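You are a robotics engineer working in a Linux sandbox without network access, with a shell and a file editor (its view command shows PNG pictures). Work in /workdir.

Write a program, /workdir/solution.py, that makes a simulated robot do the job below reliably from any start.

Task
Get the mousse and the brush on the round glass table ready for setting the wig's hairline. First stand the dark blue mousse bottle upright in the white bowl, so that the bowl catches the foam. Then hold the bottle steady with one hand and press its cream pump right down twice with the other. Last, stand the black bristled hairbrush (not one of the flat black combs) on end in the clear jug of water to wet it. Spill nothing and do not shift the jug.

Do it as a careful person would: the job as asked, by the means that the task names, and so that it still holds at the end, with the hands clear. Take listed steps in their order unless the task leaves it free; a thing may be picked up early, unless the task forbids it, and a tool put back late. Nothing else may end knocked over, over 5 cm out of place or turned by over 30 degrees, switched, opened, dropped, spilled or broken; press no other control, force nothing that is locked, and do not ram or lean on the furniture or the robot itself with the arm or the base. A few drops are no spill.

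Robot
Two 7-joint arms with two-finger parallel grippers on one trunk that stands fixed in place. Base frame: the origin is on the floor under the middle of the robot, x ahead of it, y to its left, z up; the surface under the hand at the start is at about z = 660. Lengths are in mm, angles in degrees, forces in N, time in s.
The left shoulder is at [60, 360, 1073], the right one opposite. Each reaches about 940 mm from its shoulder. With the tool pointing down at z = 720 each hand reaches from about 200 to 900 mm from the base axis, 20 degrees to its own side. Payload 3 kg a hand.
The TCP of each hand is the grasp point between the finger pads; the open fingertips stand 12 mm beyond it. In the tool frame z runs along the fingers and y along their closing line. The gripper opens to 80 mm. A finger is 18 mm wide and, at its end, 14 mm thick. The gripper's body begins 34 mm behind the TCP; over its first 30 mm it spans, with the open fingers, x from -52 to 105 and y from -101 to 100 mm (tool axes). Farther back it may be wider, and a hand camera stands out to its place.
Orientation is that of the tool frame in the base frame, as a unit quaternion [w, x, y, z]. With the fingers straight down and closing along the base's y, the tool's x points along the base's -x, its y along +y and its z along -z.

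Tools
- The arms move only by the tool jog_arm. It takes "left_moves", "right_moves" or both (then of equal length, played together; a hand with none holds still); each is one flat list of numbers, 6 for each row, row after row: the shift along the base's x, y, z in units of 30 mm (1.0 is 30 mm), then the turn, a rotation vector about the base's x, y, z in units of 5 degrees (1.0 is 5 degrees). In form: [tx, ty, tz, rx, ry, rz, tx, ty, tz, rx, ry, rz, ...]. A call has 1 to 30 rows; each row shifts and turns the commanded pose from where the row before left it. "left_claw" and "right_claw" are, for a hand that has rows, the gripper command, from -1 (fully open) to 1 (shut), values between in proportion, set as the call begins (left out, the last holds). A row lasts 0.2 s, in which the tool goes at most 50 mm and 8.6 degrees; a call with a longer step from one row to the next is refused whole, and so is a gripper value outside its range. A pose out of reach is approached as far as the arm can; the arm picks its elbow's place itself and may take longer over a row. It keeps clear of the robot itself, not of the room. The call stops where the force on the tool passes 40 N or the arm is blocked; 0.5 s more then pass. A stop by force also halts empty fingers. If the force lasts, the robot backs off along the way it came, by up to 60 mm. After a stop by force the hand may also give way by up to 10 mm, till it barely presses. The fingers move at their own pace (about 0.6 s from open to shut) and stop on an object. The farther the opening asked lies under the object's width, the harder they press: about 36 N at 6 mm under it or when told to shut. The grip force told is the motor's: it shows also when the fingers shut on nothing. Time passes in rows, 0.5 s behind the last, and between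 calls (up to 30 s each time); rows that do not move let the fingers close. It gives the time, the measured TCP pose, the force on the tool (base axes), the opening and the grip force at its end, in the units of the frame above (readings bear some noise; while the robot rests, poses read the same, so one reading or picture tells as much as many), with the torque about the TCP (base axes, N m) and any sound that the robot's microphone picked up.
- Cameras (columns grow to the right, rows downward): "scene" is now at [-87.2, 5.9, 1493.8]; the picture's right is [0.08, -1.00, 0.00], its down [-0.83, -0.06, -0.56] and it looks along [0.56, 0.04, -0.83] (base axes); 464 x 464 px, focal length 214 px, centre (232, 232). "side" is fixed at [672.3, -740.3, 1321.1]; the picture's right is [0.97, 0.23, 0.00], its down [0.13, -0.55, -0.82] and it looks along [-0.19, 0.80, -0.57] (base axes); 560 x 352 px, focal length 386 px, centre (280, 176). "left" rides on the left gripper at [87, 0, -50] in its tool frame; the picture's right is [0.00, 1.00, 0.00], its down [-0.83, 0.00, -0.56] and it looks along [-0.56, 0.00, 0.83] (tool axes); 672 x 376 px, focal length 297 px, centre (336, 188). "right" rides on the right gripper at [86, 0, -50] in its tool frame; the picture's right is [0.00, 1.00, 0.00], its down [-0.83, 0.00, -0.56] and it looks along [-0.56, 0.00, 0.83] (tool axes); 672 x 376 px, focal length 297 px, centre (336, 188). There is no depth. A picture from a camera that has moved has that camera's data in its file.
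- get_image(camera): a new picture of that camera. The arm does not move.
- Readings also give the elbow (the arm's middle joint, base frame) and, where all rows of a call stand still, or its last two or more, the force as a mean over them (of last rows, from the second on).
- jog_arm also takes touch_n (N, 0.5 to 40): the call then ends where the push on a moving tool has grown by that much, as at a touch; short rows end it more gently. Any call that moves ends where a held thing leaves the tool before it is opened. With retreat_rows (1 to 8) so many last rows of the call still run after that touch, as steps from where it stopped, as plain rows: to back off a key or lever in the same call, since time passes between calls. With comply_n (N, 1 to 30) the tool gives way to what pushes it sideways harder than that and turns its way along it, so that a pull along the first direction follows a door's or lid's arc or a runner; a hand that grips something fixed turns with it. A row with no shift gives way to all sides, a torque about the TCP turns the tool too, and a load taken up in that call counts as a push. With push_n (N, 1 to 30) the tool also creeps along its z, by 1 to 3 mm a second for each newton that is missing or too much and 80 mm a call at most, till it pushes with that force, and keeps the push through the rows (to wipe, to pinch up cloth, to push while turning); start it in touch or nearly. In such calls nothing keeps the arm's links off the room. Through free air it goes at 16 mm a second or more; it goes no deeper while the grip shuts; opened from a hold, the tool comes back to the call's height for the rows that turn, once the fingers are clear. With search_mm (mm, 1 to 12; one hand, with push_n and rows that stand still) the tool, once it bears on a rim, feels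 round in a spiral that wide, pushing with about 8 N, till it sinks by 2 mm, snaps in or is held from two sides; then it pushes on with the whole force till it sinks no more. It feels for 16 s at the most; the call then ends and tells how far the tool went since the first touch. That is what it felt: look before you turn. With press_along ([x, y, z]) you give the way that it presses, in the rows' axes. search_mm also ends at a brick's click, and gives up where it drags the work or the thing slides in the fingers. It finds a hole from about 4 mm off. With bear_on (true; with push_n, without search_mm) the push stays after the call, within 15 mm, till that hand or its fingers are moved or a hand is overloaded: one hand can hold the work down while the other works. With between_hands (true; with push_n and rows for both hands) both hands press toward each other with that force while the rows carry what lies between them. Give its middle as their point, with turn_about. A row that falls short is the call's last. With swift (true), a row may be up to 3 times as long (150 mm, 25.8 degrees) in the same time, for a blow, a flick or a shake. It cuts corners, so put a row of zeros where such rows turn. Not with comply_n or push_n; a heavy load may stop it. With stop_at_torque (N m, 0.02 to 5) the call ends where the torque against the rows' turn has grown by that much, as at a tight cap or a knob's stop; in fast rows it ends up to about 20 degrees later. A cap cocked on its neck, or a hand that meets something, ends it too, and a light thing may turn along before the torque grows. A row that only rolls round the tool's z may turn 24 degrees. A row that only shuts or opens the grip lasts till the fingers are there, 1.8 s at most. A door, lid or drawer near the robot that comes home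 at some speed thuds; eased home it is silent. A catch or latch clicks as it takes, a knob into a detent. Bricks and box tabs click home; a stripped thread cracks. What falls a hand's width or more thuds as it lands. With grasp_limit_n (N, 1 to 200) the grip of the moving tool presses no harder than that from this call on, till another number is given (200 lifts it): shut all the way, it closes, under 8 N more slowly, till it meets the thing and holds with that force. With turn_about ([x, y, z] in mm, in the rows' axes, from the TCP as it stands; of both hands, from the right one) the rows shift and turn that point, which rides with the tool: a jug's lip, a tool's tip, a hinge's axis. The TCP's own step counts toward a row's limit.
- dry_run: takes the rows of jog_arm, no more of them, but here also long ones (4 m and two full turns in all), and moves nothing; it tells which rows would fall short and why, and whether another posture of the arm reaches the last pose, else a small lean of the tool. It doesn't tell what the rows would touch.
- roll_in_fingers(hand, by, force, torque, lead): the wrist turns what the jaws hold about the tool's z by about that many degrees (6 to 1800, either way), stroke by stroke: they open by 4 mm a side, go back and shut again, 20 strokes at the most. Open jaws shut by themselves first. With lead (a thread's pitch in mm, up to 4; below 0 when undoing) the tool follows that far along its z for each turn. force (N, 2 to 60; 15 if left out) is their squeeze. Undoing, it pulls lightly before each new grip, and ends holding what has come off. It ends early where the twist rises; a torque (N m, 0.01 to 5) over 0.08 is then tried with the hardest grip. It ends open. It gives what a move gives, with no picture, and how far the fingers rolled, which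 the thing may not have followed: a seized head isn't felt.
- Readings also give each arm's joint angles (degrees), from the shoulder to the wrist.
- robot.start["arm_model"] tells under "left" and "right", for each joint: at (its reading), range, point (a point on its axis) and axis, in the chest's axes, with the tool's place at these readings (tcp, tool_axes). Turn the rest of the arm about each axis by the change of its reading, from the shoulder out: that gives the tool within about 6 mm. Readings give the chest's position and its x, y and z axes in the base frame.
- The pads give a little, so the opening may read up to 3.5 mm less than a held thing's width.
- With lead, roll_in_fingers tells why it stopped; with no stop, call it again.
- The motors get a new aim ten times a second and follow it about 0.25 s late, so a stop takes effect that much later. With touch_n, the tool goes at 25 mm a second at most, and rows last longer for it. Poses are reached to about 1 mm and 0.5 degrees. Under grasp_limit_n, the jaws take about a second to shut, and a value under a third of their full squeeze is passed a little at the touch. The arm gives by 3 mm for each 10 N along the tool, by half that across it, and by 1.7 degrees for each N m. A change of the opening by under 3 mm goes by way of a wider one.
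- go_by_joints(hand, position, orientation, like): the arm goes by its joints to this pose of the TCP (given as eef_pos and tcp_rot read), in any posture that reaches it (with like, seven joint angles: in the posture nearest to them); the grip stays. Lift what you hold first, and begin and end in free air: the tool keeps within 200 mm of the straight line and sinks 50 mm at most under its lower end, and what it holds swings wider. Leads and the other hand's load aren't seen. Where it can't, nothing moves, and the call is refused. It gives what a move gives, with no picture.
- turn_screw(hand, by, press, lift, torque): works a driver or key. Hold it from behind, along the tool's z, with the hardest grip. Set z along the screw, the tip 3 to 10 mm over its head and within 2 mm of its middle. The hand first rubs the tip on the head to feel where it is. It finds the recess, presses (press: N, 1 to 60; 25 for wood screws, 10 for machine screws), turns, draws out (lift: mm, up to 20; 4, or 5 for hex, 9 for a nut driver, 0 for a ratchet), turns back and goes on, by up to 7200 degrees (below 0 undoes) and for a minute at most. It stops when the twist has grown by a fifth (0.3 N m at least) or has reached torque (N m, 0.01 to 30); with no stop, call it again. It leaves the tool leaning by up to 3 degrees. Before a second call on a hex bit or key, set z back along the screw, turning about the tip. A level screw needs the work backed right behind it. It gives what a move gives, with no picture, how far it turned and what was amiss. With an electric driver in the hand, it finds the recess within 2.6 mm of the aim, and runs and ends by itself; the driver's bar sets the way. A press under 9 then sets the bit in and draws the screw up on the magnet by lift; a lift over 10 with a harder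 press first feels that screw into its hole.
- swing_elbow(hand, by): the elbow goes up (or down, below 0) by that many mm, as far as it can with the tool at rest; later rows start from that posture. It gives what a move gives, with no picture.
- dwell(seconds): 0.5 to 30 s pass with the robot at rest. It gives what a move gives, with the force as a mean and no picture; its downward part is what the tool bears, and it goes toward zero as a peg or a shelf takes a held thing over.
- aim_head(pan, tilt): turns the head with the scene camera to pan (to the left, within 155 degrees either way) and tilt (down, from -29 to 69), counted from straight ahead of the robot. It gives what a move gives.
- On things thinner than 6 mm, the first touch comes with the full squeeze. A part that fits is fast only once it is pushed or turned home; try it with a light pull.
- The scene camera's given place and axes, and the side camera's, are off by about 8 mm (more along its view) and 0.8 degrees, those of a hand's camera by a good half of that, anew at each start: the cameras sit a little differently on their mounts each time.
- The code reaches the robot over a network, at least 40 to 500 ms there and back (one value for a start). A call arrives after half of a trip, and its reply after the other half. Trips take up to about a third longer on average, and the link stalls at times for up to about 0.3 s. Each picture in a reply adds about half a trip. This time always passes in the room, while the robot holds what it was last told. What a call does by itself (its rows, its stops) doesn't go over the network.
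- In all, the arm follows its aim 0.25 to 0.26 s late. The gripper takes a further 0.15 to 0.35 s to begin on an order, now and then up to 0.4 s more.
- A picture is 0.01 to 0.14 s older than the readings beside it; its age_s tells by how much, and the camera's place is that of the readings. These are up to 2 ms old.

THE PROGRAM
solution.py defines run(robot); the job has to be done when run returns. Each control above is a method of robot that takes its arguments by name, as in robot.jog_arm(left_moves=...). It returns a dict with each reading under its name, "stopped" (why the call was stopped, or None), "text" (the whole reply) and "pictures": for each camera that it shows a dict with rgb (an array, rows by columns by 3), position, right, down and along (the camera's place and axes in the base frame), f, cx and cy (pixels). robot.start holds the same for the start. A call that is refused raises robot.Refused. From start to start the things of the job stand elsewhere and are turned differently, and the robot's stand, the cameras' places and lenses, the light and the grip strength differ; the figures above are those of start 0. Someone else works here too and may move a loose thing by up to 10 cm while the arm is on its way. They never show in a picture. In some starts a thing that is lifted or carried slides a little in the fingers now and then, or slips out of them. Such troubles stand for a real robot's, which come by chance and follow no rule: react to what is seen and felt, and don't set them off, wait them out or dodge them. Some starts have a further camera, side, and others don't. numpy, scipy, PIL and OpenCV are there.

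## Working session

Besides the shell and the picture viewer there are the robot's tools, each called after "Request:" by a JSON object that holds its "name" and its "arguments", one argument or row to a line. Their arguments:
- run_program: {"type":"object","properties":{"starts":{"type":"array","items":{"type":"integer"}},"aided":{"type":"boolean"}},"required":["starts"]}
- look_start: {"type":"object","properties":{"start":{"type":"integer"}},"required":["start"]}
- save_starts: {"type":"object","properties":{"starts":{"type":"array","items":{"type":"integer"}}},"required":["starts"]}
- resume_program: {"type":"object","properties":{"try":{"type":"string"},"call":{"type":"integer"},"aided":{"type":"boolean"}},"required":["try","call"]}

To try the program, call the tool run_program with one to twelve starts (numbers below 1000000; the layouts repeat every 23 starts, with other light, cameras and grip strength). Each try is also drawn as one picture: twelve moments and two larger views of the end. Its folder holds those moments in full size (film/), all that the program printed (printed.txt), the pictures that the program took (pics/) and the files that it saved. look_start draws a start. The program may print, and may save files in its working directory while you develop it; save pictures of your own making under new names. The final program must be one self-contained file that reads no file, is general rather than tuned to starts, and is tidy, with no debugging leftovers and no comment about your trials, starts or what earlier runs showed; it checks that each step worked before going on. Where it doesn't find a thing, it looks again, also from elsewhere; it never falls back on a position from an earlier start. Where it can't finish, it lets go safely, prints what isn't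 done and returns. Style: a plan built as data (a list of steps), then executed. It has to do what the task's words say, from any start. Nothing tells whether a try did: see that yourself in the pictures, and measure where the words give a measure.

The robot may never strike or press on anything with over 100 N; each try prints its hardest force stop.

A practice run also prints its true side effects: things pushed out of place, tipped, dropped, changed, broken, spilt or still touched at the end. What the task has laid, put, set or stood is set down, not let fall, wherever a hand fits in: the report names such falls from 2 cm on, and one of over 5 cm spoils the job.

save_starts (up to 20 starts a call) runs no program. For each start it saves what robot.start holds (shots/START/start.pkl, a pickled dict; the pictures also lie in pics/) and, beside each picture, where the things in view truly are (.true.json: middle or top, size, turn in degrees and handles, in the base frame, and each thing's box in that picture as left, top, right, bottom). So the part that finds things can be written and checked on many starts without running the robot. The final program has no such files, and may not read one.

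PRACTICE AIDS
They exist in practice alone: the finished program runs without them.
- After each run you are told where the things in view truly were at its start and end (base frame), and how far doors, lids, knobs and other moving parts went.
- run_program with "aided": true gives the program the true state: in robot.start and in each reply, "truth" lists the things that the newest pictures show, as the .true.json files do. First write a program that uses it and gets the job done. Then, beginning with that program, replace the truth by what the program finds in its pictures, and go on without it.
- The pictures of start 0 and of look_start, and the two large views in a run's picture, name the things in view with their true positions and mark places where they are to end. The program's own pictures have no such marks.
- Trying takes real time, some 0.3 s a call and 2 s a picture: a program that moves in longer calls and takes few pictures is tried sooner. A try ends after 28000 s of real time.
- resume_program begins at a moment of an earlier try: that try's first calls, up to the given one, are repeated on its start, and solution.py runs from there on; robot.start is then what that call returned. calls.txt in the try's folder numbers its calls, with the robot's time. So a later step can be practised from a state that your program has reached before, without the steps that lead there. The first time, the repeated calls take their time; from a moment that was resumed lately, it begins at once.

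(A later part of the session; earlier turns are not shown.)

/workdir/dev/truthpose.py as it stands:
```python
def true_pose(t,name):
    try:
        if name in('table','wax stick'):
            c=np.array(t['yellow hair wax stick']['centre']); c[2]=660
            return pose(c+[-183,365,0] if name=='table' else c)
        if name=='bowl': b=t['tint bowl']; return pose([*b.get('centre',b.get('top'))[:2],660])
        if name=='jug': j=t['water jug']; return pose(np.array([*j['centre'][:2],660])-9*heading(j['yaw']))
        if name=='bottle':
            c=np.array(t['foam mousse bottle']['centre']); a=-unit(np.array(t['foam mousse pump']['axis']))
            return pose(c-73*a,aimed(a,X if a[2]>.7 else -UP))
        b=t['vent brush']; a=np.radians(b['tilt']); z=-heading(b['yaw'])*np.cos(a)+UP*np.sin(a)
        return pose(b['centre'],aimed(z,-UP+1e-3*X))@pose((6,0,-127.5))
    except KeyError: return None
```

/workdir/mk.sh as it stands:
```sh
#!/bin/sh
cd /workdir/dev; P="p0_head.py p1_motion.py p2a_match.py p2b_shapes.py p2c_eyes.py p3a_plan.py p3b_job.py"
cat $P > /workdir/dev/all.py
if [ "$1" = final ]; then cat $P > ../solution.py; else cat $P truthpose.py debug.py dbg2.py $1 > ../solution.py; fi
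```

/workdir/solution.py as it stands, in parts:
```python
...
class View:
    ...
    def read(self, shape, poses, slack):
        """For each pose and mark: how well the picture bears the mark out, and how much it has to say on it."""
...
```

```bash
cd /workdir && cat dev/p2a_match.py dev/p2b_shapes.py dev/p2c_eyes.py | cut -c1-220
```

```text
# ---------------------------------------------------------------- matching shapes to pictures

# A shape is an array of marks. Each row holds a point, the outline's direction there, the way the
# surface faces (zero: seen from all sides), a sideways offset for silhouettes, a cue and a weight.
# A step is an outline that is brighter on its left, a tint one that is bluer there, a line any outline.
CUES = ("step", "tint", "line", "light", "blue", "yellow")
NEAR, FAR = 1, -1
Fit = namedtuple("Fit", "pose score")


def marks(points, along=UP, facing=0 * UP, swell=0.0):
    columns = (points, along, facing, np.reshape(swell, (-1, 1)))
    return np.hstack([np.broadcast_to(column, (len(points), np.shape(column)[-1])) for column in columns])


def cued(outline, **weights):
    return np.vstack([np.c_[outline, np.tile((CUES.index(cue), weight / len(outline)), (len(outline), 1))]
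                      for cue, weight in weights.items()])


def ring(radius, z, count=24, side=0):
    spokes = heading(np.arange(count) * 360 / count)
    return marks(radius * spokes + z * UP, np.cross(UP, spokes), side * spokes)


def tube(points, radii):
    """The two sides of a round body along these points, as seen from wherever the camera is."""
    along = unit(np.gradient(points, axis=0))
    return np.vstack([marks(points, side * along, swell=radii) for side in (1, -1)])


def plate(start, end, count=6, x=0.0):
    """An edge, given by its y and z, of a plate that is the same on both sides of y = 0 and on both faces."""
    points = np.linspace((x, *start), (x, *end), count)
    return np.vstack([marks(points * (1, side, 1), side * face * unit(points[1] - points[0]) * (1, side, 1), -face * X)
                      for side, face in product((1, -1), repeat=2)])


def spine(low, high, count=5):
    return np.linspace(low * UP, high * UP, count)


def blur(image, sigma):
    return cv2.GaussianBlur(image, (0, 0), sigma)


def slopes(image, scale):
    """The gradient's x and y, levelled off where it is steeper than scale."""
    dy, dx = np.gradient(image)
    return np.array([dx, dy]) / np.sqrt(dx ** 2 + dy ** 2 + scale ** 2)


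class View:
    """A hand camera's picture, its pose, and for each pixel the depth from which the robot hides things."""

    def __init__(self, picture, hand, tool, own_fingers, other_arm):
        self.hand, self.tool, self.own_fingers, self.other_arm = hand, tool, own_fingers, other_arm
        self.reported = pose(picture["position"], np.array([picture["right"], picture["down"], picture["along"]]).T)
        self.focal, self.centre = float(picture["f"]), np.array([picture["cx"], picture["cy"]], np.float32) - 0.5
        self.tones = np.log(picture["rgb"].astype(np.float32) + 12)
        self.camera = self.clear = self.maps = None

    def reset(self, camera):
        self.camera, self.clear, self.maps = camera, np.full(self.tones.shape[:2], 2000, np.float32), {}

    def mount(self, error):
        """Place the camera, given how far it sits from its reported place in the tool frame."""
        self.reset(self.tool @ np.linalg.inv(self.tool @ error) @ self.reported)
        centres, radii = carry(np.linalg.inv(self.camera), self.other_arm[0]), self.other_arm[1]
        for centre, radius in sorted(zip(centres, radii), key=lambda ball: -ball[0][2]):
            if centre[2] > radius:
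                spot = self.pixels(centre).astype(int).tolist()
                cv2.circle(self.clear, spot, int(self.focal * radius / centre[2]), centre[2], -1)
        for part in self.own_fingers:
            corners = carry(np.linalg.inv(self.camera) @ self.tool, part)
            cv2.fillConvexPoly(self.clear, cv2.convexHull(self.pixels(corners).astype(np.int32)), corners[:, 2].min())

    def in_tool_frame(self):
        """The same picture with the tool frame for its world and the fingers left in sight."""
        view = copy(self)
        view.reset(np.linalg.inv(self.tool) @ self.camera)
        return view

    def pixels(self, local):
        """Where points of the camera's frame fall in the picture."""
        return self.centre + self.focal * local[..., :2] / np.maximum(local[..., 2:], 1e-3)

    def cues(self, zoom, slack):
        """Maps of outlines and colours for things shown at zoom px per mm, spread over slack mm."""
        if (zoom, slack) not in self.maps:
            fine = max(0.9, 0.5 * zoom)
            red, green, blue = np.moveaxis(blur(self.tones, fine), 2, 0)
            grey = (red + green + blue) / 3
            dx, dy = slopes(grey, 0.03 / fine)
            edges = np.dstack([dx, dy, *slopes(blur(blue - red, fine), 0.015 / fine), dx ** 2 - dy ** 2, 2 * dx * dy])
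            edges = np.tanh(blur(edges, slack * zoom) * np.float32(1.3 * np.hypot(1, 0.7 * slack * zoom / fine)))
            around = cv2.resize(cv2.medianBlur((40 * grey[::4, ::4]).astype(np.uint8), 61), grey.shape[::-1])
            colours = np.dstack([np.tanh((grey - around.astype(np.float32) / 40) / 0.5),
                                 np.clip((blue - red - 0.15) / 0.3, 0, 1),
                                 np.clip((green - blue - np.abs(red - green) - 0.2) / 0.2, 0, 1)])
            self.maps[zoom, slack] = np.dstack([edges, blur(colours, slack * zoom), self.clear])
        return self.maps[zoom, slack]

    def read(self, shape, poses, slack):
        """For each pose and mark: how well the picture bears the mark out, and how much it has to say on it."""
        local = (np.linalg.inv(self.camera) @ poses).astype(np.float32)
        shape, spin = shape.astype(np.float32), local[:, :3, :3].transpose(0, 2, 1)
        points, along, facing = carry(local, shape[:, :3]), shape[:, 3:6] @ spin, shape[:, 6:9] @ spin
        round_ = shape[:, 9] != 0
        points[:, round_] += shape[round_, 9:10] * unit(np.cross(points[:, round_], along[:, round_]))
        spots, distances = self.pixels(points), np.linalg.norm(points.mean(1), axis=1, keepdims=True).clip(70, 600)
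        tx, ty = np.moveaxis(unit(self.pixels(points + along) - spots), 2, 0)
        maps = self.cues(1.5 ** round(np.log(self.focal / np.median(distances)) / np.log(1.5)), slack)
        dx, dy, tint_x, tint_y, cos2, sin2, *colours, clear = np.moveaxis(
            cv2.remap(maps, spots.clip(-9, 9999), None, cv2.INTER_LINEAR), 2, 0)
        outlines = [dx * ty - dy * tx, tint_x * ty - tint_y * tx, cos2 * (ty ** 2 - tx ** 2) - 2 * sin2 * tx * ty]
        in_sight = (np.abs(points[..., 2]) < clear) & ((facing * points).sum(2) <= 0)
        return np.choose(shape[:, 10].astype(int), outlines + colours), in_sight * (400 / distances.clip(150)) ** 2


def match(shape, views, poses, slack):
    """For each pose, how well the part of the shape that is in sight fits the pictures."""
    scores, weights = [], shape[:, 11]
    whole = np.abs(weights) @ (1 - np.linalg.norm(shape[:, 6:9], axis=1) / 2)
    for chunk in np.array_split(poses, len(poses) * len(shape) // 100_000 + 1):
        readings = [view.read(shape, chunk, slack) for view in views]
        support, says = sum(value * say for value, say in readings), sum(say for _, say in readings)
        scores.append(support / (says + 0.2) @ weights / (says / (says + 0.2) @ np.abs(weights) + 0.25 * whole))
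    return np.concatenate(scores)


def scorer(shape, views):
    return partial(match, shape, views)


def favouring(expected, score):
    """A score that moves away from the expected pose only on clear evidence."""
    return lambda poses, slack: score(poses, slack) - 0.06 * np.tanh(displacement(poses, expected) / 20)


def shortlist(score, poses, count=None, slack=3.0):
    return poses[np.argsort(-score(poses, slack))[:count]]


def nudged(start, steps, pivot):
    """The start shifted and turned in its own frame, about the point that lies at pivot on its z axis."""
    return start @ stepped(pose(pivot * UP), steps[:, :3], steps[:, 3:]) @ pose(-pivot * UP)


def climb(score, start, freedom, pivot=0.0):
    """The best pose near the start and its score; freedom gives the spread of the three shifts and turns."""
    noise, best = np.random.default_rng(0), start
    for slack, spreads in ((2.0, (1, 0.7, 0.5, 0.35)), (0.8, (0.35, 0.25, 0.17, 0.12, 0.07))):
        for spread in spreads:
            steps = spread * np.array(freedom) * noise.normal(size=(20 * np.count_nonzero(freedom), 6))
            steps[0] = 0
            poses = nudged(best, steps, pivot)
            scores = score(poses, slack)
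            best = poses[scores.argmax()]
    return Fit(best, scores.max())


def best_of(fits):
    return max(fits, key=lambda found: found.score)


def fit(score, poses, freedom, pivot=0.0, tries=4):
    """Polish the best few distinct candidate poses and give the winner."""
    poses, fits = shortlist(score, poses), []
    while len(poses) and len(fits) < tries:
        fits.append(climb(score, poses[0], freedom, pivot))
        poses = poses[displacement(poses, poses[0]) > 20]
    return best_of(fits)


# ---------------------------------------------------------------- finding the things

HANDLE = tube(spine(128, 196, 6), np.linspace(6.5, 8, 6))
HANGER = heading(np.arange(0, 360, 24))[:, [2, 0, 1]] * (0, 14.5, 21) + 224 * UP
HANGER_MARKS = np.r_[cued(tube(HANGER, 5.3), step=-0.7, tint=2.8, line=2.4), cued(marks(HANGER[::2]), light=-1.2)]
JUG_WALL = np.linspace(40.3, 46.2, 8)
SHAPES = {name: np.vstack(parts) for name, parts in {
    "table": [cued(ring(TABLE_RADIUS, -4, 90), line=1)],
    "wax stick": [*(cued(ring(23, z, 8, NEAR), yellow=1) for z in (25, 45, 65)),
                  cued(tube(spine(10, 95), 23), step=1), cued(ring(19, 104, 12, FAR), step=2)],
    "bowl": [cued(ring(65, 56), step=2.7, tint=3.5, line=4), cued(ring(60, 55), step=-0.7, line=1.2),
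             cued(ring(62, 55, 12), light=1.7), cued(ring(44, 3, side=NEAR), line=3)],
    "jug": [cued(ring(47, 113), line=1.5), cued(ring(41, 53, side=NEAR), tint=2), cued(ring(41, 53, side=FAR), step=1.2),
            cued(ring(40, 1, side=NEAR), step=1.3, tint=4.8, line=0.7),
            cued(tube(spine(5, 46, 4), JUG_WALL[:4]), step=1.4, tint=1.3, line=1.3),
            cued(tube(spine(59, 100, 4), JUG_WALL[4:]), tint=2.5)],
    "bottle": [cued(ring(24.5, 5, 16, NEAR), tint=1.5, line=1.3), cued(tube(spine(8, 112, 8), 24.5), line=3.3),
               *(cued(ring(24, z, 8, NEAR), blue=0.7) for z in (18, 48, 80)),
               cued(ring(24.5, 118, 16, NEAR), tint=-1), cued(tube(spine(120, 134, 3), 23.5), step=1.8, tint=-1.3),
               cued(ring(23, 136, 16, FAR), line=1.5), cued(tube(spine(153, 170, 3), 11.5), line=2.3),
               cued(ring(12, 173, 16, FAR), step=2, line=1.8), cued(ring(6, 173, 3), light=1.4)],
    "brush": [cued(tube(spine(10, 100, 6) - 6 * X, 17), step=-0.5, tint=1.3),
              cued(plate((16.5, 104), (16.5, 8), 6), tint=5, line=1.6),
              cued(plate((8.5, 121), (14.5, 111), 3), tint=4, line=2.6), cued(plate((9, 1), (3, 1), 2), line=3.2),
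              cued(HANDLE, step=-0.7, tint=0.6, line=0.8), cued(marks(spine(10, 190, 7)), light=-0.8), HANGER_MARKS],
    "wet brush": [cued(tube(spine(40, 100, 4) - 6 * X, 17), step=-2), cued(HANDLE, step=-2, tint=1, line=1.5),
                  cued(marks(spine(50, 190, 7)), light=-3), HANGER_MARKS],
}.items()}
NOZZLE = np.r_[cued(tube(np.linspace((14, 0, 168), (20, 0, 168), 3), 4), step=1, line=0.5),
               cued(marks([(16, 0, 169), (19, 0, 169)]), light=1),
               cued(marks([(14, 11, 169), (14, -11, 169), (26, 0, 169)]), light=-0.7)]
JUG_HANDLE = cued(tube(np.linspace((66, 0, 28), (71, 0, 95), 6), 8), tint=1)
LEAST_MATCH = {"table": 0.2, "wax stick": 0.35, "bowl": 0.28, "jug": 0.31, "bottle": 0.3, "brush": 0.35,
               "wet brush": 0.34}

# The bottle and the brush can stand, lie or lean. Each is sought by a patch of colour that lies
# PATCH_AT from its foot, first at its usual pitch and then at the others.
PATCH_AT = 50.0
PATCHES = {"bottle": cued(ring(10, 0, 6), blue=1),
           "brush": np.r_[cued(ring(9, 0, 6), light=-1), cued(ring(36, 0, 8), light=1), cued(ring(19, 0, 12), tint=2)]}
HALF_THICKNESS = {"bottle": 24.5, "brush": 5.5}
USUAL_ATTITUDE = {"bottle": (90, (4, 4, 2, 0, 0, 0)), "brush": (0, (0, 4, 5, 2, 0, 0))}  # pitch, freedom
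PITCHES = (-25, -12, 0, 12, 25, 40, 52, 60, 75)
SLIDES = grid((-4, 0, 4), (0,), np.arange(-24, 17, 4), (0,), np.arange(-20, 21, 4), (0,))


def lying(spots, angles, pitch=0.0):
    """Poses of a long thing that points along these headings, pitched up, with its x axis downward."""
    return pose(spots, aimed(heading(angles), -UP)) @ turn(Y, -pitch)


def lean(thing):
    return angle_between(thing[..., :3, 2], UP)


def disc(centre, radius, step=7.0):
    spots = grid(*[np.arange(-radius, radius, step)] * 2, (0,))
    return centre + spots[np.linalg.norm(spots, axis=1) < radius]


def table_spots(table):
    spots = disc(place(table), TABLE_RADIUS + 10)
    return spots[spots[:, 0] < table[0, 3] + WIG_BOARD_FROM_TABLE]


def rod_candidates(name, views, spots, pitch):
    height = np.abs(heading(pitch)) @ (HALF_THICKNESS[name], PATCH_AT if pitch > 0 else 2 * PATCH_AT, 0)
    spots = place(shortlist(scorer(PATCHES[name], views), pose(spots + height * UP), 200))
    angles = np.arange(0, 360, 5 / max(np.cos(np.radians(pitch)), 0.01))
    poses = lying(np.repeat(spots, len(angles), 0), np.tile(angles, len(spots)), pitch) @ pose(-PATCH_AT * UP)
    return shortlist(scorer(SHAPES[name][::5], views), poses, 800)


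def fit_rod(name, views, spots):
    score, (usual_pitch, freedom) = scorer(SHAPES[name], views), USUAL_ATTITUDE[name]

    def fit_freely(poses):
        found = fit(score, poses, (5, 5, 5, 3, 3, 15 * (name == "brush")), 100, tries=3)
        return Fit(found.pose, 0.88 * found.score)

    fits = [fit(score, rod_candidates(name, views, spots, usual_pitch), freedom, 100)]
    fits.append(fit_freely(fits[0].pose[None]))
    if best_of(fits).score < LEAST_MATCH[name] + 0.06:
        fits += [fit_freely(rod_candidates(name, views, spots, pitch)) for pitch in PITCHES]
    return best_of(fits)


def believed(name, found, leniency=1.0):
    return found.pose if found.score > leniency * LEAST_MATCH[name] else None


def find(name, views, spots):
    """The pose of a thing that is on one of these spots of the table, or None."""
    if name in PATCHES:
        return believed(name, fit_rod(name, views, spots))
    return believed(name, fit(scorer(SHAPES[name], views), pose(spots), (4, 4, 0, 0, 0, 0)))


def find_standing_things(views):
    """The poses of the table and of the tall things that are seen on it."""
    table = find("table", views, disc(np.array((560, 0, TABLE_Z)), 420, 10))
    if table is None:
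        return {}
    found = {name: find(name, views, table_spots(table)) for name in ("wax stick", "bottle", "bowl", "jug")}
    return {name: thing for name, thing in {"table": table, **found}.items() if thing is not None}


def find_in_jug(views, jug):
    ways = grid(np.arange(0, 360, 6), (8, 20, 26, 31, 35), (0, 45, 90, 135)).T
    poses = shifted(jug, 61 * UP) @ turn(UP, ways[0]) @ turn(Y, ways[1]) @ turn(UP, ways[2]) @ pose(-42 * UP)
    return believed("wet brush", fit(scorer(SHAPES["wet brush"], views), poses, (4, 4, 6, 2, 2, 20), 100))


def find_again(name, views, before):
    """The pose of a thing that may have been pushed over the table since it was seen, or None."""
    middle = pose(place(before @ pose(100 * UP)))
    seat, score = np.linalg.inv(middle) @ before, favouring(before, scorer(SHAPES[name], views))
    freedom = (3, 3, 0, 0, 0, 2 * (lean(before) > 20))
    found = best_of(fit(lambda frames, slack: score(frames @ seat, slack), frames, freedom, tries=2)
                    for frames in (middle[None], pose(disc(place(middle), 115, 5))))
    return believed(name, Fit(found.pose @ seat, found.score), 0.7)


def find_held(name, views, expected, grip_height):
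    """The pose of a thing between the fingers, where it can slide and swivel, or None."""
    score = favouring(expected, lambda *trial: np.mean([match(SHAPES[name], [view], *trial) for view in views], 0))
    return believed(name, best_of(fit(score, poses, (2, 0.7, 3, 0.5, 2, 0), grip_height, tries=1)
                                  for poses in (expected[None], nudged(expected, SLIDES, grip_height))), 0.5)


def nozzle_direction(views, bottle):
    return shortlist(scorer(NOZZLE, views), bottle @ turn(UP, np.arange(0, 360, 10)), slack=0.8)[0, :3, 0]


def handle_places(views, jug):
    """Where the jug's faint handle may be."""
    poses = jug @ turn(UP, np.arange(0, 360, 4))
    scores = match(JUG_HANDLE, views, poses, 0.8)
    peaks = (scores > 0.7 * scores.max()) & (scores >= np.maximum(np.roll(scores, 1), np.roll(scores, -1)))
    return place(poses[peaks] @ pose(64 * X))


def dark_spots(views, spots):
    """The spots of the table on which something flat and black lies."""
    return spots[match(cued(ring(1, 3, 2), light=-1), views, pose(spots), 0.8) > 0.4]


FINGER_EDGES = cued(np.vstack([plate(*edge, x=9) for edge in (
    ((49.2, -3), (49.2, 11)), ((54, 11), (54, -3)), ((50, 12), (53, 12)), ((56, -4.2), (61.5, -12.3)))]), step=1)
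FINGER_PARTS = [grid((-10, 10), (-1, 15.5), (-6, 13.5)),
                np.r_[grid((-11, 11), (0, 17), (-2,)), grid((-13, 13), (15, 40), (-34,))]]


class Eyes:
    """The cameras on the two hands, and how far each sits from its reported place."""

    def __init__(self, body):
        self.body = body
        self.errors = {hand: pose() for hand in HANDS}

    def look(self, hands=HANDS):
        return [self.view(hand, self.body.robot.get_image(camera=hand)["pictures"][hand]) for hand in hands]

    def view(self, hand, picture):
        other = OTHER[hand]
        fingers, (centres, radii) = finger_balls(self.body.opening(other)), self.body.balls(other)
        other_arm = np.r_[centres, carry(self.body.tool(other), fingers[:, :3])], np.r_[radii, fingers[:, 3]]
        own_fingers = [(part + self.body.opening(hand) / 2 * Y) * (1, side, 1)
                       for part, side in product(FINGER_PARTS, (-1, 1))]
        view = View(picture, hand, self.body.tool(hand), own_fingers, other_arm)
        view.mount(self.errors[hand])
        return view

    def correct(self, hand, error, views):
        self.errors[hand] = self.errors[hand] @ error
        for view in views:
            view.mount(self.errors[hand])

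    def calibrate_places(self, views):
        """Shift each camera so that its open fingers are seen where they are."""
        for hand in HANDS:
            own = [view for view in views if view.hand == hand]
            score = scorer(FINGER_EDGES, [view.in_tool_frame() for view in own[:3]])
            across = np.arange(-14, 15, 2)
            shifts = pose(grid(across, across, np.arange(-30, 31, 3)) @ CAMERA_IN_TOOL[:3, :3].T)
            start = shortlist(score, shifts, slack=0.8)[0]
            self.correct(hand, climb(score, start, (1.5, 1, 1.5, 0, 0, 0)).pose, own)

    def calibrate_turns(self, views, things):
        """Turn each camera about the fingertips so that all pictures agree best on these standing things."""
        def agreement(own, errors, slack):
            return sum(match(SHAPES[name], [view], view.tool @ errors @ np.linalg.inv(view.tool) @ thing, slack)
                       for view in own for name, thing in things.items())

        for _ in range(3 if len(things) > 2 else 0):
            for hand in HANDS:
                own = [view for view in views if view.hand == hand]
                self.correct(hand, climb(partial(agreement, own), pose(), (0, 0, 0, 0.5, 0.5, 0.5)).pose, own)
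            things = {name: climb(scorer(SHAPES[name], views), thing, (3, 3, 0, 0, 0, 0)).pose
                      for name, thing in things.items()}
```

```bash
cd /workdir && cat dev/debug.py dev/dbg2.py lg.sh dev/m.py dev/offl.py; ls runs; cat /tmp/a3.py
```

```text
import pickle, time
class Logged:
    def __init__(s, robot):
        s._r = robot; s.start = robot.start; s.Refused = robot.Refused; s.truth = {}; s.n = 0; s.k = 0; s.tag = ''; s.last = robot.start
        s.f = open('log.txt', 'w'); s._up(robot.start)
        pickle.dump({k: v for k, v in robot.start.items() if k != 'pictures'}, open('start.pkl', 'wb'))
    def _up(s, o):
        for x in o.get('truth') or []:
            s.truth[x['name']] = x
        if 'left_eef_pos' in o: s.last = o
    def note(s, *a):
        print(*a, file=s.f, flush=True)
    def __getattr__(s, name):
        fn = getattr(s._r, name)
        def call(**kw):
            try: o = fn(**kw)
            except s.Refused as e:
                s.note('REFUSED', name, str(e)[:200], {k: np.round(v, 2).tolist() if k != 'hand' else v for k, v in kw.items()}); raise
            s._up(o); s.k += 1
            if name == 'get_image':
                c = kw['camera']; P = dict(o['pictures'][c]); P['png'] = cv2.imencode('.png', P.pop('rgb'))[1]
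                pickle.dump(dict(P, cam=c, truth=dict(s.truth), state={k: v for k, v in s.last.items() if k not in ('pictures', 'truth', 'text')}), open(f'p{s.n:02d}_{c}_{s.tag}.pkl', 'wb'))
                s.note(s.k, 'pic', s.n, c, s.tag); s.n += 1
            else:
                for h in HANDS:
                    if h + '_moves' in kw or kw.get('hand') == h or name == 'dwell':
                        s.note(s.k, name[:5], h[0], o['t'], o[h + '_eef_pos'], 'F', o[h + '_ft_force'], 'op', o[h + '_opening'], o[h + '_gripper_force'], 'q', [int(x) for x in o[h + '_joint angles']], ('like', [int(x) for x in kw['like']]) if 'like' in kw else '', (o['stopped'] or '')[:110], [l for l in o['text'].split('\n') if 'sound' in l or 'hear' in l or 'short' in l] or '')
            return o
        return call
_run = run
def run(robot):
    global LOG
    np.set_printoptions(suppress=True, precision=1, linewidth=200)
    LOG = Logged(robot)
    _run(LOG)


import inspect
def _tag(skip=2):
    return '-'.join([f.function for f in inspect.stack(0)[skip:skip+6] if f.function not in ('look','run','_run','<listcomp>','w','_look')][:3][::-1])
_el = Eyes.look
def _look(s, hands=HANDS):
    LOG.tag = _tag(); return _el(s, hands)
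Eyes.look = _look
_bel = believed
def believed(name, found, leniency=1.0):
    T = true_pose(LOG.truth, name.replace('wet ', ''))
    LOG.note('  SEE', inspect.stack(0)[1].function, name, f'{found.score:.2f}', 'OK' if found.score > leniency * LEAST_MATCH[name] else 'NO', place(found.pose), f'lean {lean(found.pose):.0f}', '' if T is None else f'err {displacement(T, found.pose):.0f}')
    return _bel(name, found, leniency)
def _wrap(c, n):
    f = getattr(c, n)
    def w(*a, **k):
        t = time.process_time(); r = f(*a, **k)
        LOG.note('  PLAN', n, f'{r[0].hand} opt {r[0].option} cost {r[0].cost:.1f}' if r else 'none', f'{time.process_time()-t:.1f}s'); return r
    setattr(c, n, w)
for _n in ('bottle_routes', 'brush_routes', 'relays', 'lookouts'): _wrap(Planner, _n)
_print = print
def print(*a, **k):
    if 'file' in k: return _print(*a, **k)
    LOG.note('PRINT', *a); _print(' '.join(map(str, a))[:100])
#!/bin/sh
grep -v ' pic ' /workdir/runs/$1/log.txt | sed 's/ q \[[^]]*\]//; s/(.like.*)//; s/jog_a //; s/stopped in row/ST/; s/the force on the tool changed.*/touch/; s/; the commanded.*is now[a-z ]*//' | cut -c1-${2:-200}
import sys; sys.path.insert(0,'/workdir/dev')
from viz import *
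# usage: m.py run cols scale n n n ...
run=sys.argv[1]; ims=[]
for n in sys.argv[4:]:
    r=run
    if ':' in n: r,n=n.split(':')
    f=sorted(glob.glob(f'/workdir/runs/{r}/p{int(n):02d}_*.pkl'))[0]
    im=bgr(L(f)); cv2.putText(im,f[14:-4],(2,14),0,.5,(0,255,255)); ims.append(im)
mont(ims,'/workdir/v/m.png',int(sys.argv[2]),float(sys.argv[3]))
import sys,pickle,json,glob,time
for f in ['all','truthpose']: exec(open(f'/workdir/dev/{f}.py').read())
np.set_printoptions(suppress=True,precision=1,linewidth=200)
class R: pass
def mk(s):
    r=R(); r.start=pickle.load(open(f'/workdir/shots/{s}/start.pkl','rb')); th={}
    for k in (s,s+23):
      for f in glob.glob(f'/workdir/shots/{k}/pics/*.true.json'):
        for t in json.load(open(f))['things']: th[t['name']]=t
    if 'yellow hair wax stick' not in th: th['yellow hair wax stick']={'centre':np.array(th['wide-tooth comb']['centre'])+[187,-620,0]}
    j=Job(r); things={n:true_pose(th,n) for n in ("table", "wax stick", "bottle", "bowl", "brush", "jug")}
    w=np.array(th['yellow hair wax stick']['centre'])*[1,1,0]-[727,-177,0]
    for h in HANDS: r.start[h+'_joint angles']=j.body.parking[h].joints[0]
    return Planner(j.body,things,heading(th['foam mousse bottle']['yaw']-90),[place(things['jug'])+64*heading(th['water jug']['yaw'])],np.r_[np.linspace([435,443,663],[645,443,663],12),np.linspace([780,30,662],[870,-160,662],12)]+w)
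H=lambda T:int(np.degrees(np.arctan2(T[1,2],T[0,2])))
D=lambda rs:f'{rs[0].hand[0]}{rs[0].option} c{rs[0].cost:.1f}' if rs else '-'
003_start0
004_start0
005_start0
005_start23
005_start46
006_start23
007_start23
008_start0
008_start4
008_start8
009_start0
009_start1
010_start0
010_start1
011_start0
011_start1
012_start1
012_start2
012_start6
013_start2
014_start2
015_start10
015_start11
015_start12
015_start13
015_start3
015_start4
015_start5
015_start7
015_start8
015_start9
016_start14
016_start17
exec(open('/workdir/dev/offl.py').read())
e=Routes.extend
def ext(s,*a,**k):
    e(s,*a,**k); print(len(s.option),end=' ')
Routes.extend=ext
for s,tag,th in pickle.load(open(f'/tmp/F{sys.argv[1]}.pkl','rb')):
    p=mk(s); p.things=th; n='brush' if tag=='drop' else 'bottle'
    print('\n',s,tag,place(th[n]),H(th[n]),{o:place(np.linalg.inv(th[n])@th[o])[1:].round().tolist() for o in POSTS if 0<apart(th[n],th[o])<260})
    print(D(p.bottle_routes() if n=='bottle' else p.relays()),end='')
```

```bash
cd /workdir && ./mk.sh && python3 -c "import ast;ast.parse(open('solution.py').read())" && df -h /workdir | tail -1 && du -sh runs
```

```text
/dev/vda        252G  2.9G   79G   4% /
1.1G	runs
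```

Request:
{"name": "run_program", "arguments": {
  "starts": [17,15,16,18,19,20],
  "aided": true
}}

```text
start 17: the program ran to its end; ended at 442 s after 183 calls; force stops 0; side effects: mousse tipped; tint bowl was pushed out of place; picture: runs/017_start17/film.png
truly, at the start (base frame, mm): foam mousse bottle middle [620.0, 252.0, 733.0], turned 63.0 degrees; tint bowl top [358.0, 66.0, 664.0], turned -180.0 degrees; foam mousse pump middle [621.0, 252.0, 821.0], slid to -0.0 (shut 0.0, open 13.0); vent brush middle [540.0, -82.0, 671.0], turned -173.0 degrees; water jug middle [771.0, 237.0, 717.0], turned 177.0 degrees; tint bowl middle [358.0, 66.0, 689.0], turned -180.0 degrees; yellow stick wax middle [777.0, -77.0, 760.0], slid to 8.0 (shut 0.0, open 8.0); yellow hair wax stick middle [777.0, -77.0, 718.0], turned 68.0 degrees
truly, at the end (base frame, mm): foam mousse bottle middle [401.0, 120.0, 685.0], turned 123.0 degrees; tint bowl top [527.0, 374.0, 4.0], turned -164.0 degrees; foam mousse pump middle [327.0, 73.0, 685.0], slid to -0.0 (shut 0.0, open 13.0); vent brush middle [540.0, -82.0, 671.0], turned -173.0 degrees; water jug middle [771.0, 237.0, 717.0], turned 177.0 degrees; wide-tooth comb middle [590.0, 543.0, 663.0], turned -180.0 degrees
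truly, parts that move: foam mousse pump slides from 0 (shut) to 13 (open) mm: -0 at the start, -0 to -0 on the way, -0 at the end; yellow stick wax slides from 0 (shut) to 8 (open) mm: 8 at the start, 8 to 8 on the way, 8 at the end; yellow wax stick twist base turns from 0 (shut) to 540 (open) degrees: 540 at the start, 540 to 540 on the way, 540 at the end
Setback: the bottle is not firmly in the fingers
Setback: stopped in row 10 (left hand): the held thing left the tool
Setback: stopped in row 9 (left hand): the held thing left the tool
Setback: the bowl cannot be seen
Setback: the bowl cannot be seen
Setback: the bowl cannot be seen
Not done: stand the mousse bottle in the bowl; hold the bottle steady; press the pump right down; pr

start 15: the program ran to its end; ended at 270 s after 172 calls; force stops 0; side effects: none; picture: runs/017_start15/film.png
truly, at the start (base frame, mm): foam mousse bottle middle [491.0, -53.0, 733.0], turned -141.0 degrees; tint bowl top [378.0, 153.0, 664.0], turned 176.0 degrees; foam mousse pump middle [490.0, -52.0, 821.0], slid to -0.0 (shut 0.0, open 13.0); vent brush middle [655.0, -54.0, 671.0], turned 95.0 degrees; water jug middle [529.0, 238.0, 717.0], turned -93.0 degrees; yellow stick wax middle [777.0, -77.0, 760.0], slid to 8.0 (shut 0.0, open 8.0); yellow hair wax stick middle [777.0, -77.0, 718.0], turned 68.0 degrees; tint bowl middle [378.0, 153.0, 689.0], turned 176.0 degrees
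truly, at the end (base frame, mm): foam mousse bottle middle [380.0, 156.0, 737.0], turned -141.0 degrees; tint bowl top [378.0, 153.0, 664.0], turned 176.0 degrees; foam mousse pump middle [379.0, 158.0, 825.0], slid to -0.0 (shut 0.0, open 13.0); vent brush middle [526.0, 207.0, 797.0], turned 84.0 degrees; water jug middle [529.0, 238.0, 717.0], turned -93.0 degrees; wide-tooth comb middle [590.0, 543.0, 663.0], turned -180.0 degrees
truly, parts that move: foam mousse pump slides from 0 (shut) to 13 (open) mm: -0 at the start, -0 to 13 on the way, -0 at the end; yellow stick wax slides from 0 (shut) to 8 (open) mm: 8 at the start, 8 to 8 on the way, 8 at the end; yellow wax stick twist base turns from 0 (shut) to 540 (open) degrees: 540 at the start, 540 to 540 on the way, 540 at the end
Done.

start 16: the program ran to its end; ended at 245 s after 135 calls; force stops 0; side effects: none; picture: runs/017_start16/film.png
truly, at the start (base frame, mm): foam mousse bottle middle [563.0, 183.0, 733.0], turned 97.0 degrees; tint bowl top [327.0, -49.0, 664.0], turned -74.0 degrees; foam mousse pump middle [564.0, 183.0, 821.0], slid to -0.0 (shut 0.0, open 13.0); vent brush middle [487.0, -58.0, 671.0], turned 97.0 degrees; water jug middle [633.0, 83.0, 717.0], turned -171.0 degrees; wide-tooth comb middle [540.0, 493.0, 663.0], turned 180.0 degrees; tint bowl middle [327.0, -49.0, 689.0], turned -74.0 degrees
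truly, at the end (base frame, mm): foam mousse bottle middle [329.0, -48.0, 737.0], turned 39.0 degrees; tint bowl top [327.0, -49.0, 664.0], turned -73.0 degrees; foam mousse pump middle [330.0, -49.0, 825.0], slid to -0.0 (shut 0.0, open 13.0); vent brush middle [691.0, 80.0, 797.0], turned 171.0 degrees; water jug middle [634.0, 84.0, 717.0], turned -171.0 degrees; wide-tooth comb middle [540.0, 493.0, 663.0], turned 180.0 degrees
truly, parts that move: foam mousse pump slides from 0 (shut) to 13 (open) mm: -0 at the start, -0 to 13 on the way, -0 at the end; yellow stick wax slides from 0 (shut) to 8 (open) mm: 8 at the start, 8 to 8 on the way, 8 at the end; yellow wax stick twist base turns from 0 (shut) to 540 (open) degrees: 540 at the start, 540 to 540 on the way, 540 at the end
Done.

start 18: the program ran to its end; ended at 1172 s after 657 calls; force stops 0; side effects: none; picture: runs/017_start18/film.png
truly, at the start (base frame, mm): foam mousse bottle middle [480.0, -83.0, 733.0], turned 104.0 degrees; tint bowl top [391.0, 70.0, 664.0], turned 9.0 degrees; foam mousse pump middle [481.0, -82.0, 821.0], slid to -0.0 (shut 0.0, open 13.0); vent brush middle [687.0, -122.0, 671.0], turned 148.0 degrees; water jug middle [868.0, 256.0, 717.0], turned -133.0 degrees; yellow stick wax middle [777.0, -127.0, 760.0], slid to 8.0 (shut 0.0, open 8.0); yellow hair wax stick middle [777.0, -127.0, 718.0], turned 68.0 degrees
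truly, at the end (base frame, mm): foam mousse bottle middle [393.0, 70.0, 737.0], turned 147.0 degrees; tint bowl top [391.0, 70.0, 664.0], turned 9.0 degrees; foam mousse pump middle [393.0, 71.0, 825.0], slid to -0.0 (shut 0.0, open 13.0); vent brush middle [687.0, -122.0, 671.0], turned 148.0 degrees; water jug middle [868.0, 256.0, 717.0], turned -133.0 degrees; wide-tooth comb middle [590.0, 493.0, 663.0], turned -180.0 degrees
truly, parts that move: foam mousse pump slides from 0 (shut) to 13 (open) mm: -0 at the start, -0 to 13 on the way, -0 at the end; yellow stick wax slides from 0 (shut) to 8 (open) mm: 8 at the start, 8 to 8 on the way, 8 at the end; yellow wax stick twist base turns from 0 (shut) to 540 (open) degrees: 540 at the start, 540 to 540 on the way, 540 at the end
Setback: the bottle is not firmly in the fingers
Setback: the brush is not where it was
Setback: the brush is not where it was
Setback: the brush is not where it was
Setback: the brush is not where it was
Setback: the brush is not where it was
Setback: the brush is not where it was
Setback: the brush is not where it was
Setback: the brush is not where it was
Setback: the brush is not where it was
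Setback: the brush is not where it was
Setback: the brush is not where it was
Setback: the brush is not where it was
Setback: the brush is not where it was
Setback: the brush is not where it was
Setback: the brush is not where it was
Setback: the brush is not where it was
Setback: the brush is not where it was
Setback: the brush is not where it was
Not done: stand the brush in the jug

start 19: the program ran to its end; ended at 298 s after 172 calls; force stops 0; side effects: none; picture: runs/017_start19/film.png
truly, at the start (base frame, mm): foam mousse bottle middle [576.0, 17.0, 733.0], turned 14.0 degrees; tint bowl top [334.0, 152.0, 664.0], turned 36.0 degrees; foam mousse pump middle [576.0, 16.0, 821.0], slid to -0.0 (shut 0.0, open 13.0); vent brush middle [637.0, -122.0, 671.0], turned 148.0 degrees; water jug middle [608.0, 151.0, 717.0], turned 40.0 degrees; yellow stick wax middle [727.0, -127.0, 760.0], slid to 8.0 (shut 0.0, open 8.0); yellow hair wax stick middle [727.0, -127.0, 718.0], turned 68.0 degrees; tint bowl middle [334.0, 152.0, 689.0], turned 36.0 degrees; yellow wax stick twist base middle [727.0, -127.0, 666.0], turned to 540.0 degrees (shut 0.0, open 540.0); wide-tooth comb middle [540.0, 493.0, 663.0], turned -180.0 degrees
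truly, at the end (base frame, mm): foam mousse bottle middle [337.0, 153.0, 737.0], turned 14.0 degrees; tint bowl top [334.0, 152.0, 664.0], turned 36.0 degrees; foam mousse pump middle [338.0, 152.0, 825.0], slid to -0.0 (shut 0.0, open 13.0); vent brush middle [571.0, 115.0, 796.0], turned 46.0 degrees; water jug middle [608.0, 151.0, 717.0], turned 40.0 degrees; wide-tooth comb middle [540.0, 493.0, 663.0], turned -180.0 degrees
truly, parts that move: foam mousse pump slides from 0 (shut) to 13 (open) mm: -0 at the start, -0 to 13 on the way, -0 at the end; yellow stick wax slides from 0 (shut) to 8 (open) mm: 8 at the start, 8 to 8 on the way, 8 at the end; yellow wax stick twist base turns from 0 (shut) to 540 (open) degrees: 540 at the start, 540 to 540 on the way, 540 at the end
Done.

start 20: the program ran to its end; ended at 388 s after 193 calls; force stops 1, the hardest at 40 N; side effects: none; picture: runs/017_start20/film.png
truly, at the start (base frame, mm): foam mousse bottle middle [408.0, -59.0, 733.0], turned 174.0 degrees; tint bowl top [362.0, 191.0, 664.0], turned -70.0 degrees; foam mousse pump middle [408.0, -57.0, 821.0], slid to -0.0 (shut 0.0, open 13.0); vent brush middle [637.0, -72.0, 671.0], turned 148.0 degrees; water jug middle [624.0, 299.0, 717.0], turned -64.0 degrees; yellow stick wax middle [727.0, -77.0, 760.0], slid to 8.0 (shut 0.0, open 8.0); tint bowl middle [362.0, 191.0, 689.0], turned -70.0 degrees; yellow hair wax stick middle [727.0, -77.0, 718.0], turned 68.0 degrees; wide-tooth comb middle [540.0, 543.0, 663.0], turned -180.0 degrees; yellow wax stick twist base middle [727.0, -77.0, 666.0], turned to 540.0 degrees (shut 0.0, open 540.0)
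truly, at the end (base frame, mm): foam mousse bottle middle [361.0, 188.0, 737.0], turned 170.0 degrees; tint bowl top [362.0, 191.0, 664.0], turned -70.0 degrees; foam mousse pump middle [362.0, 189.0, 825.0], slid to -0.0 (shut 0.0, open 13.0); vent brush middle [642.0, 342.0, 798.0], turned -123.0 degrees; water jug middle [624.0, 299.0, 717.0], turned -64.0 degrees; wide-tooth comb middle [540.0, 543.0, 663.0], turned -180.0 degrees
truly, parts that move: foam mousse pump slides from 0 (shut) to 13 (open) mm: -0 at the start, -0 to 13 on the way, -0 at the end; yellow stick wax slides from 0 (shut) to 8 (open) mm: 8 at the start, 8 to 8 on the way, 8 at the end; yellow wax stick twist base turns from 0 (shut) to 540 (open) degrees: 540 at the start, 540 to 540 on the way, 540 at the end
Setback: the brush is not where it was
Done.
```

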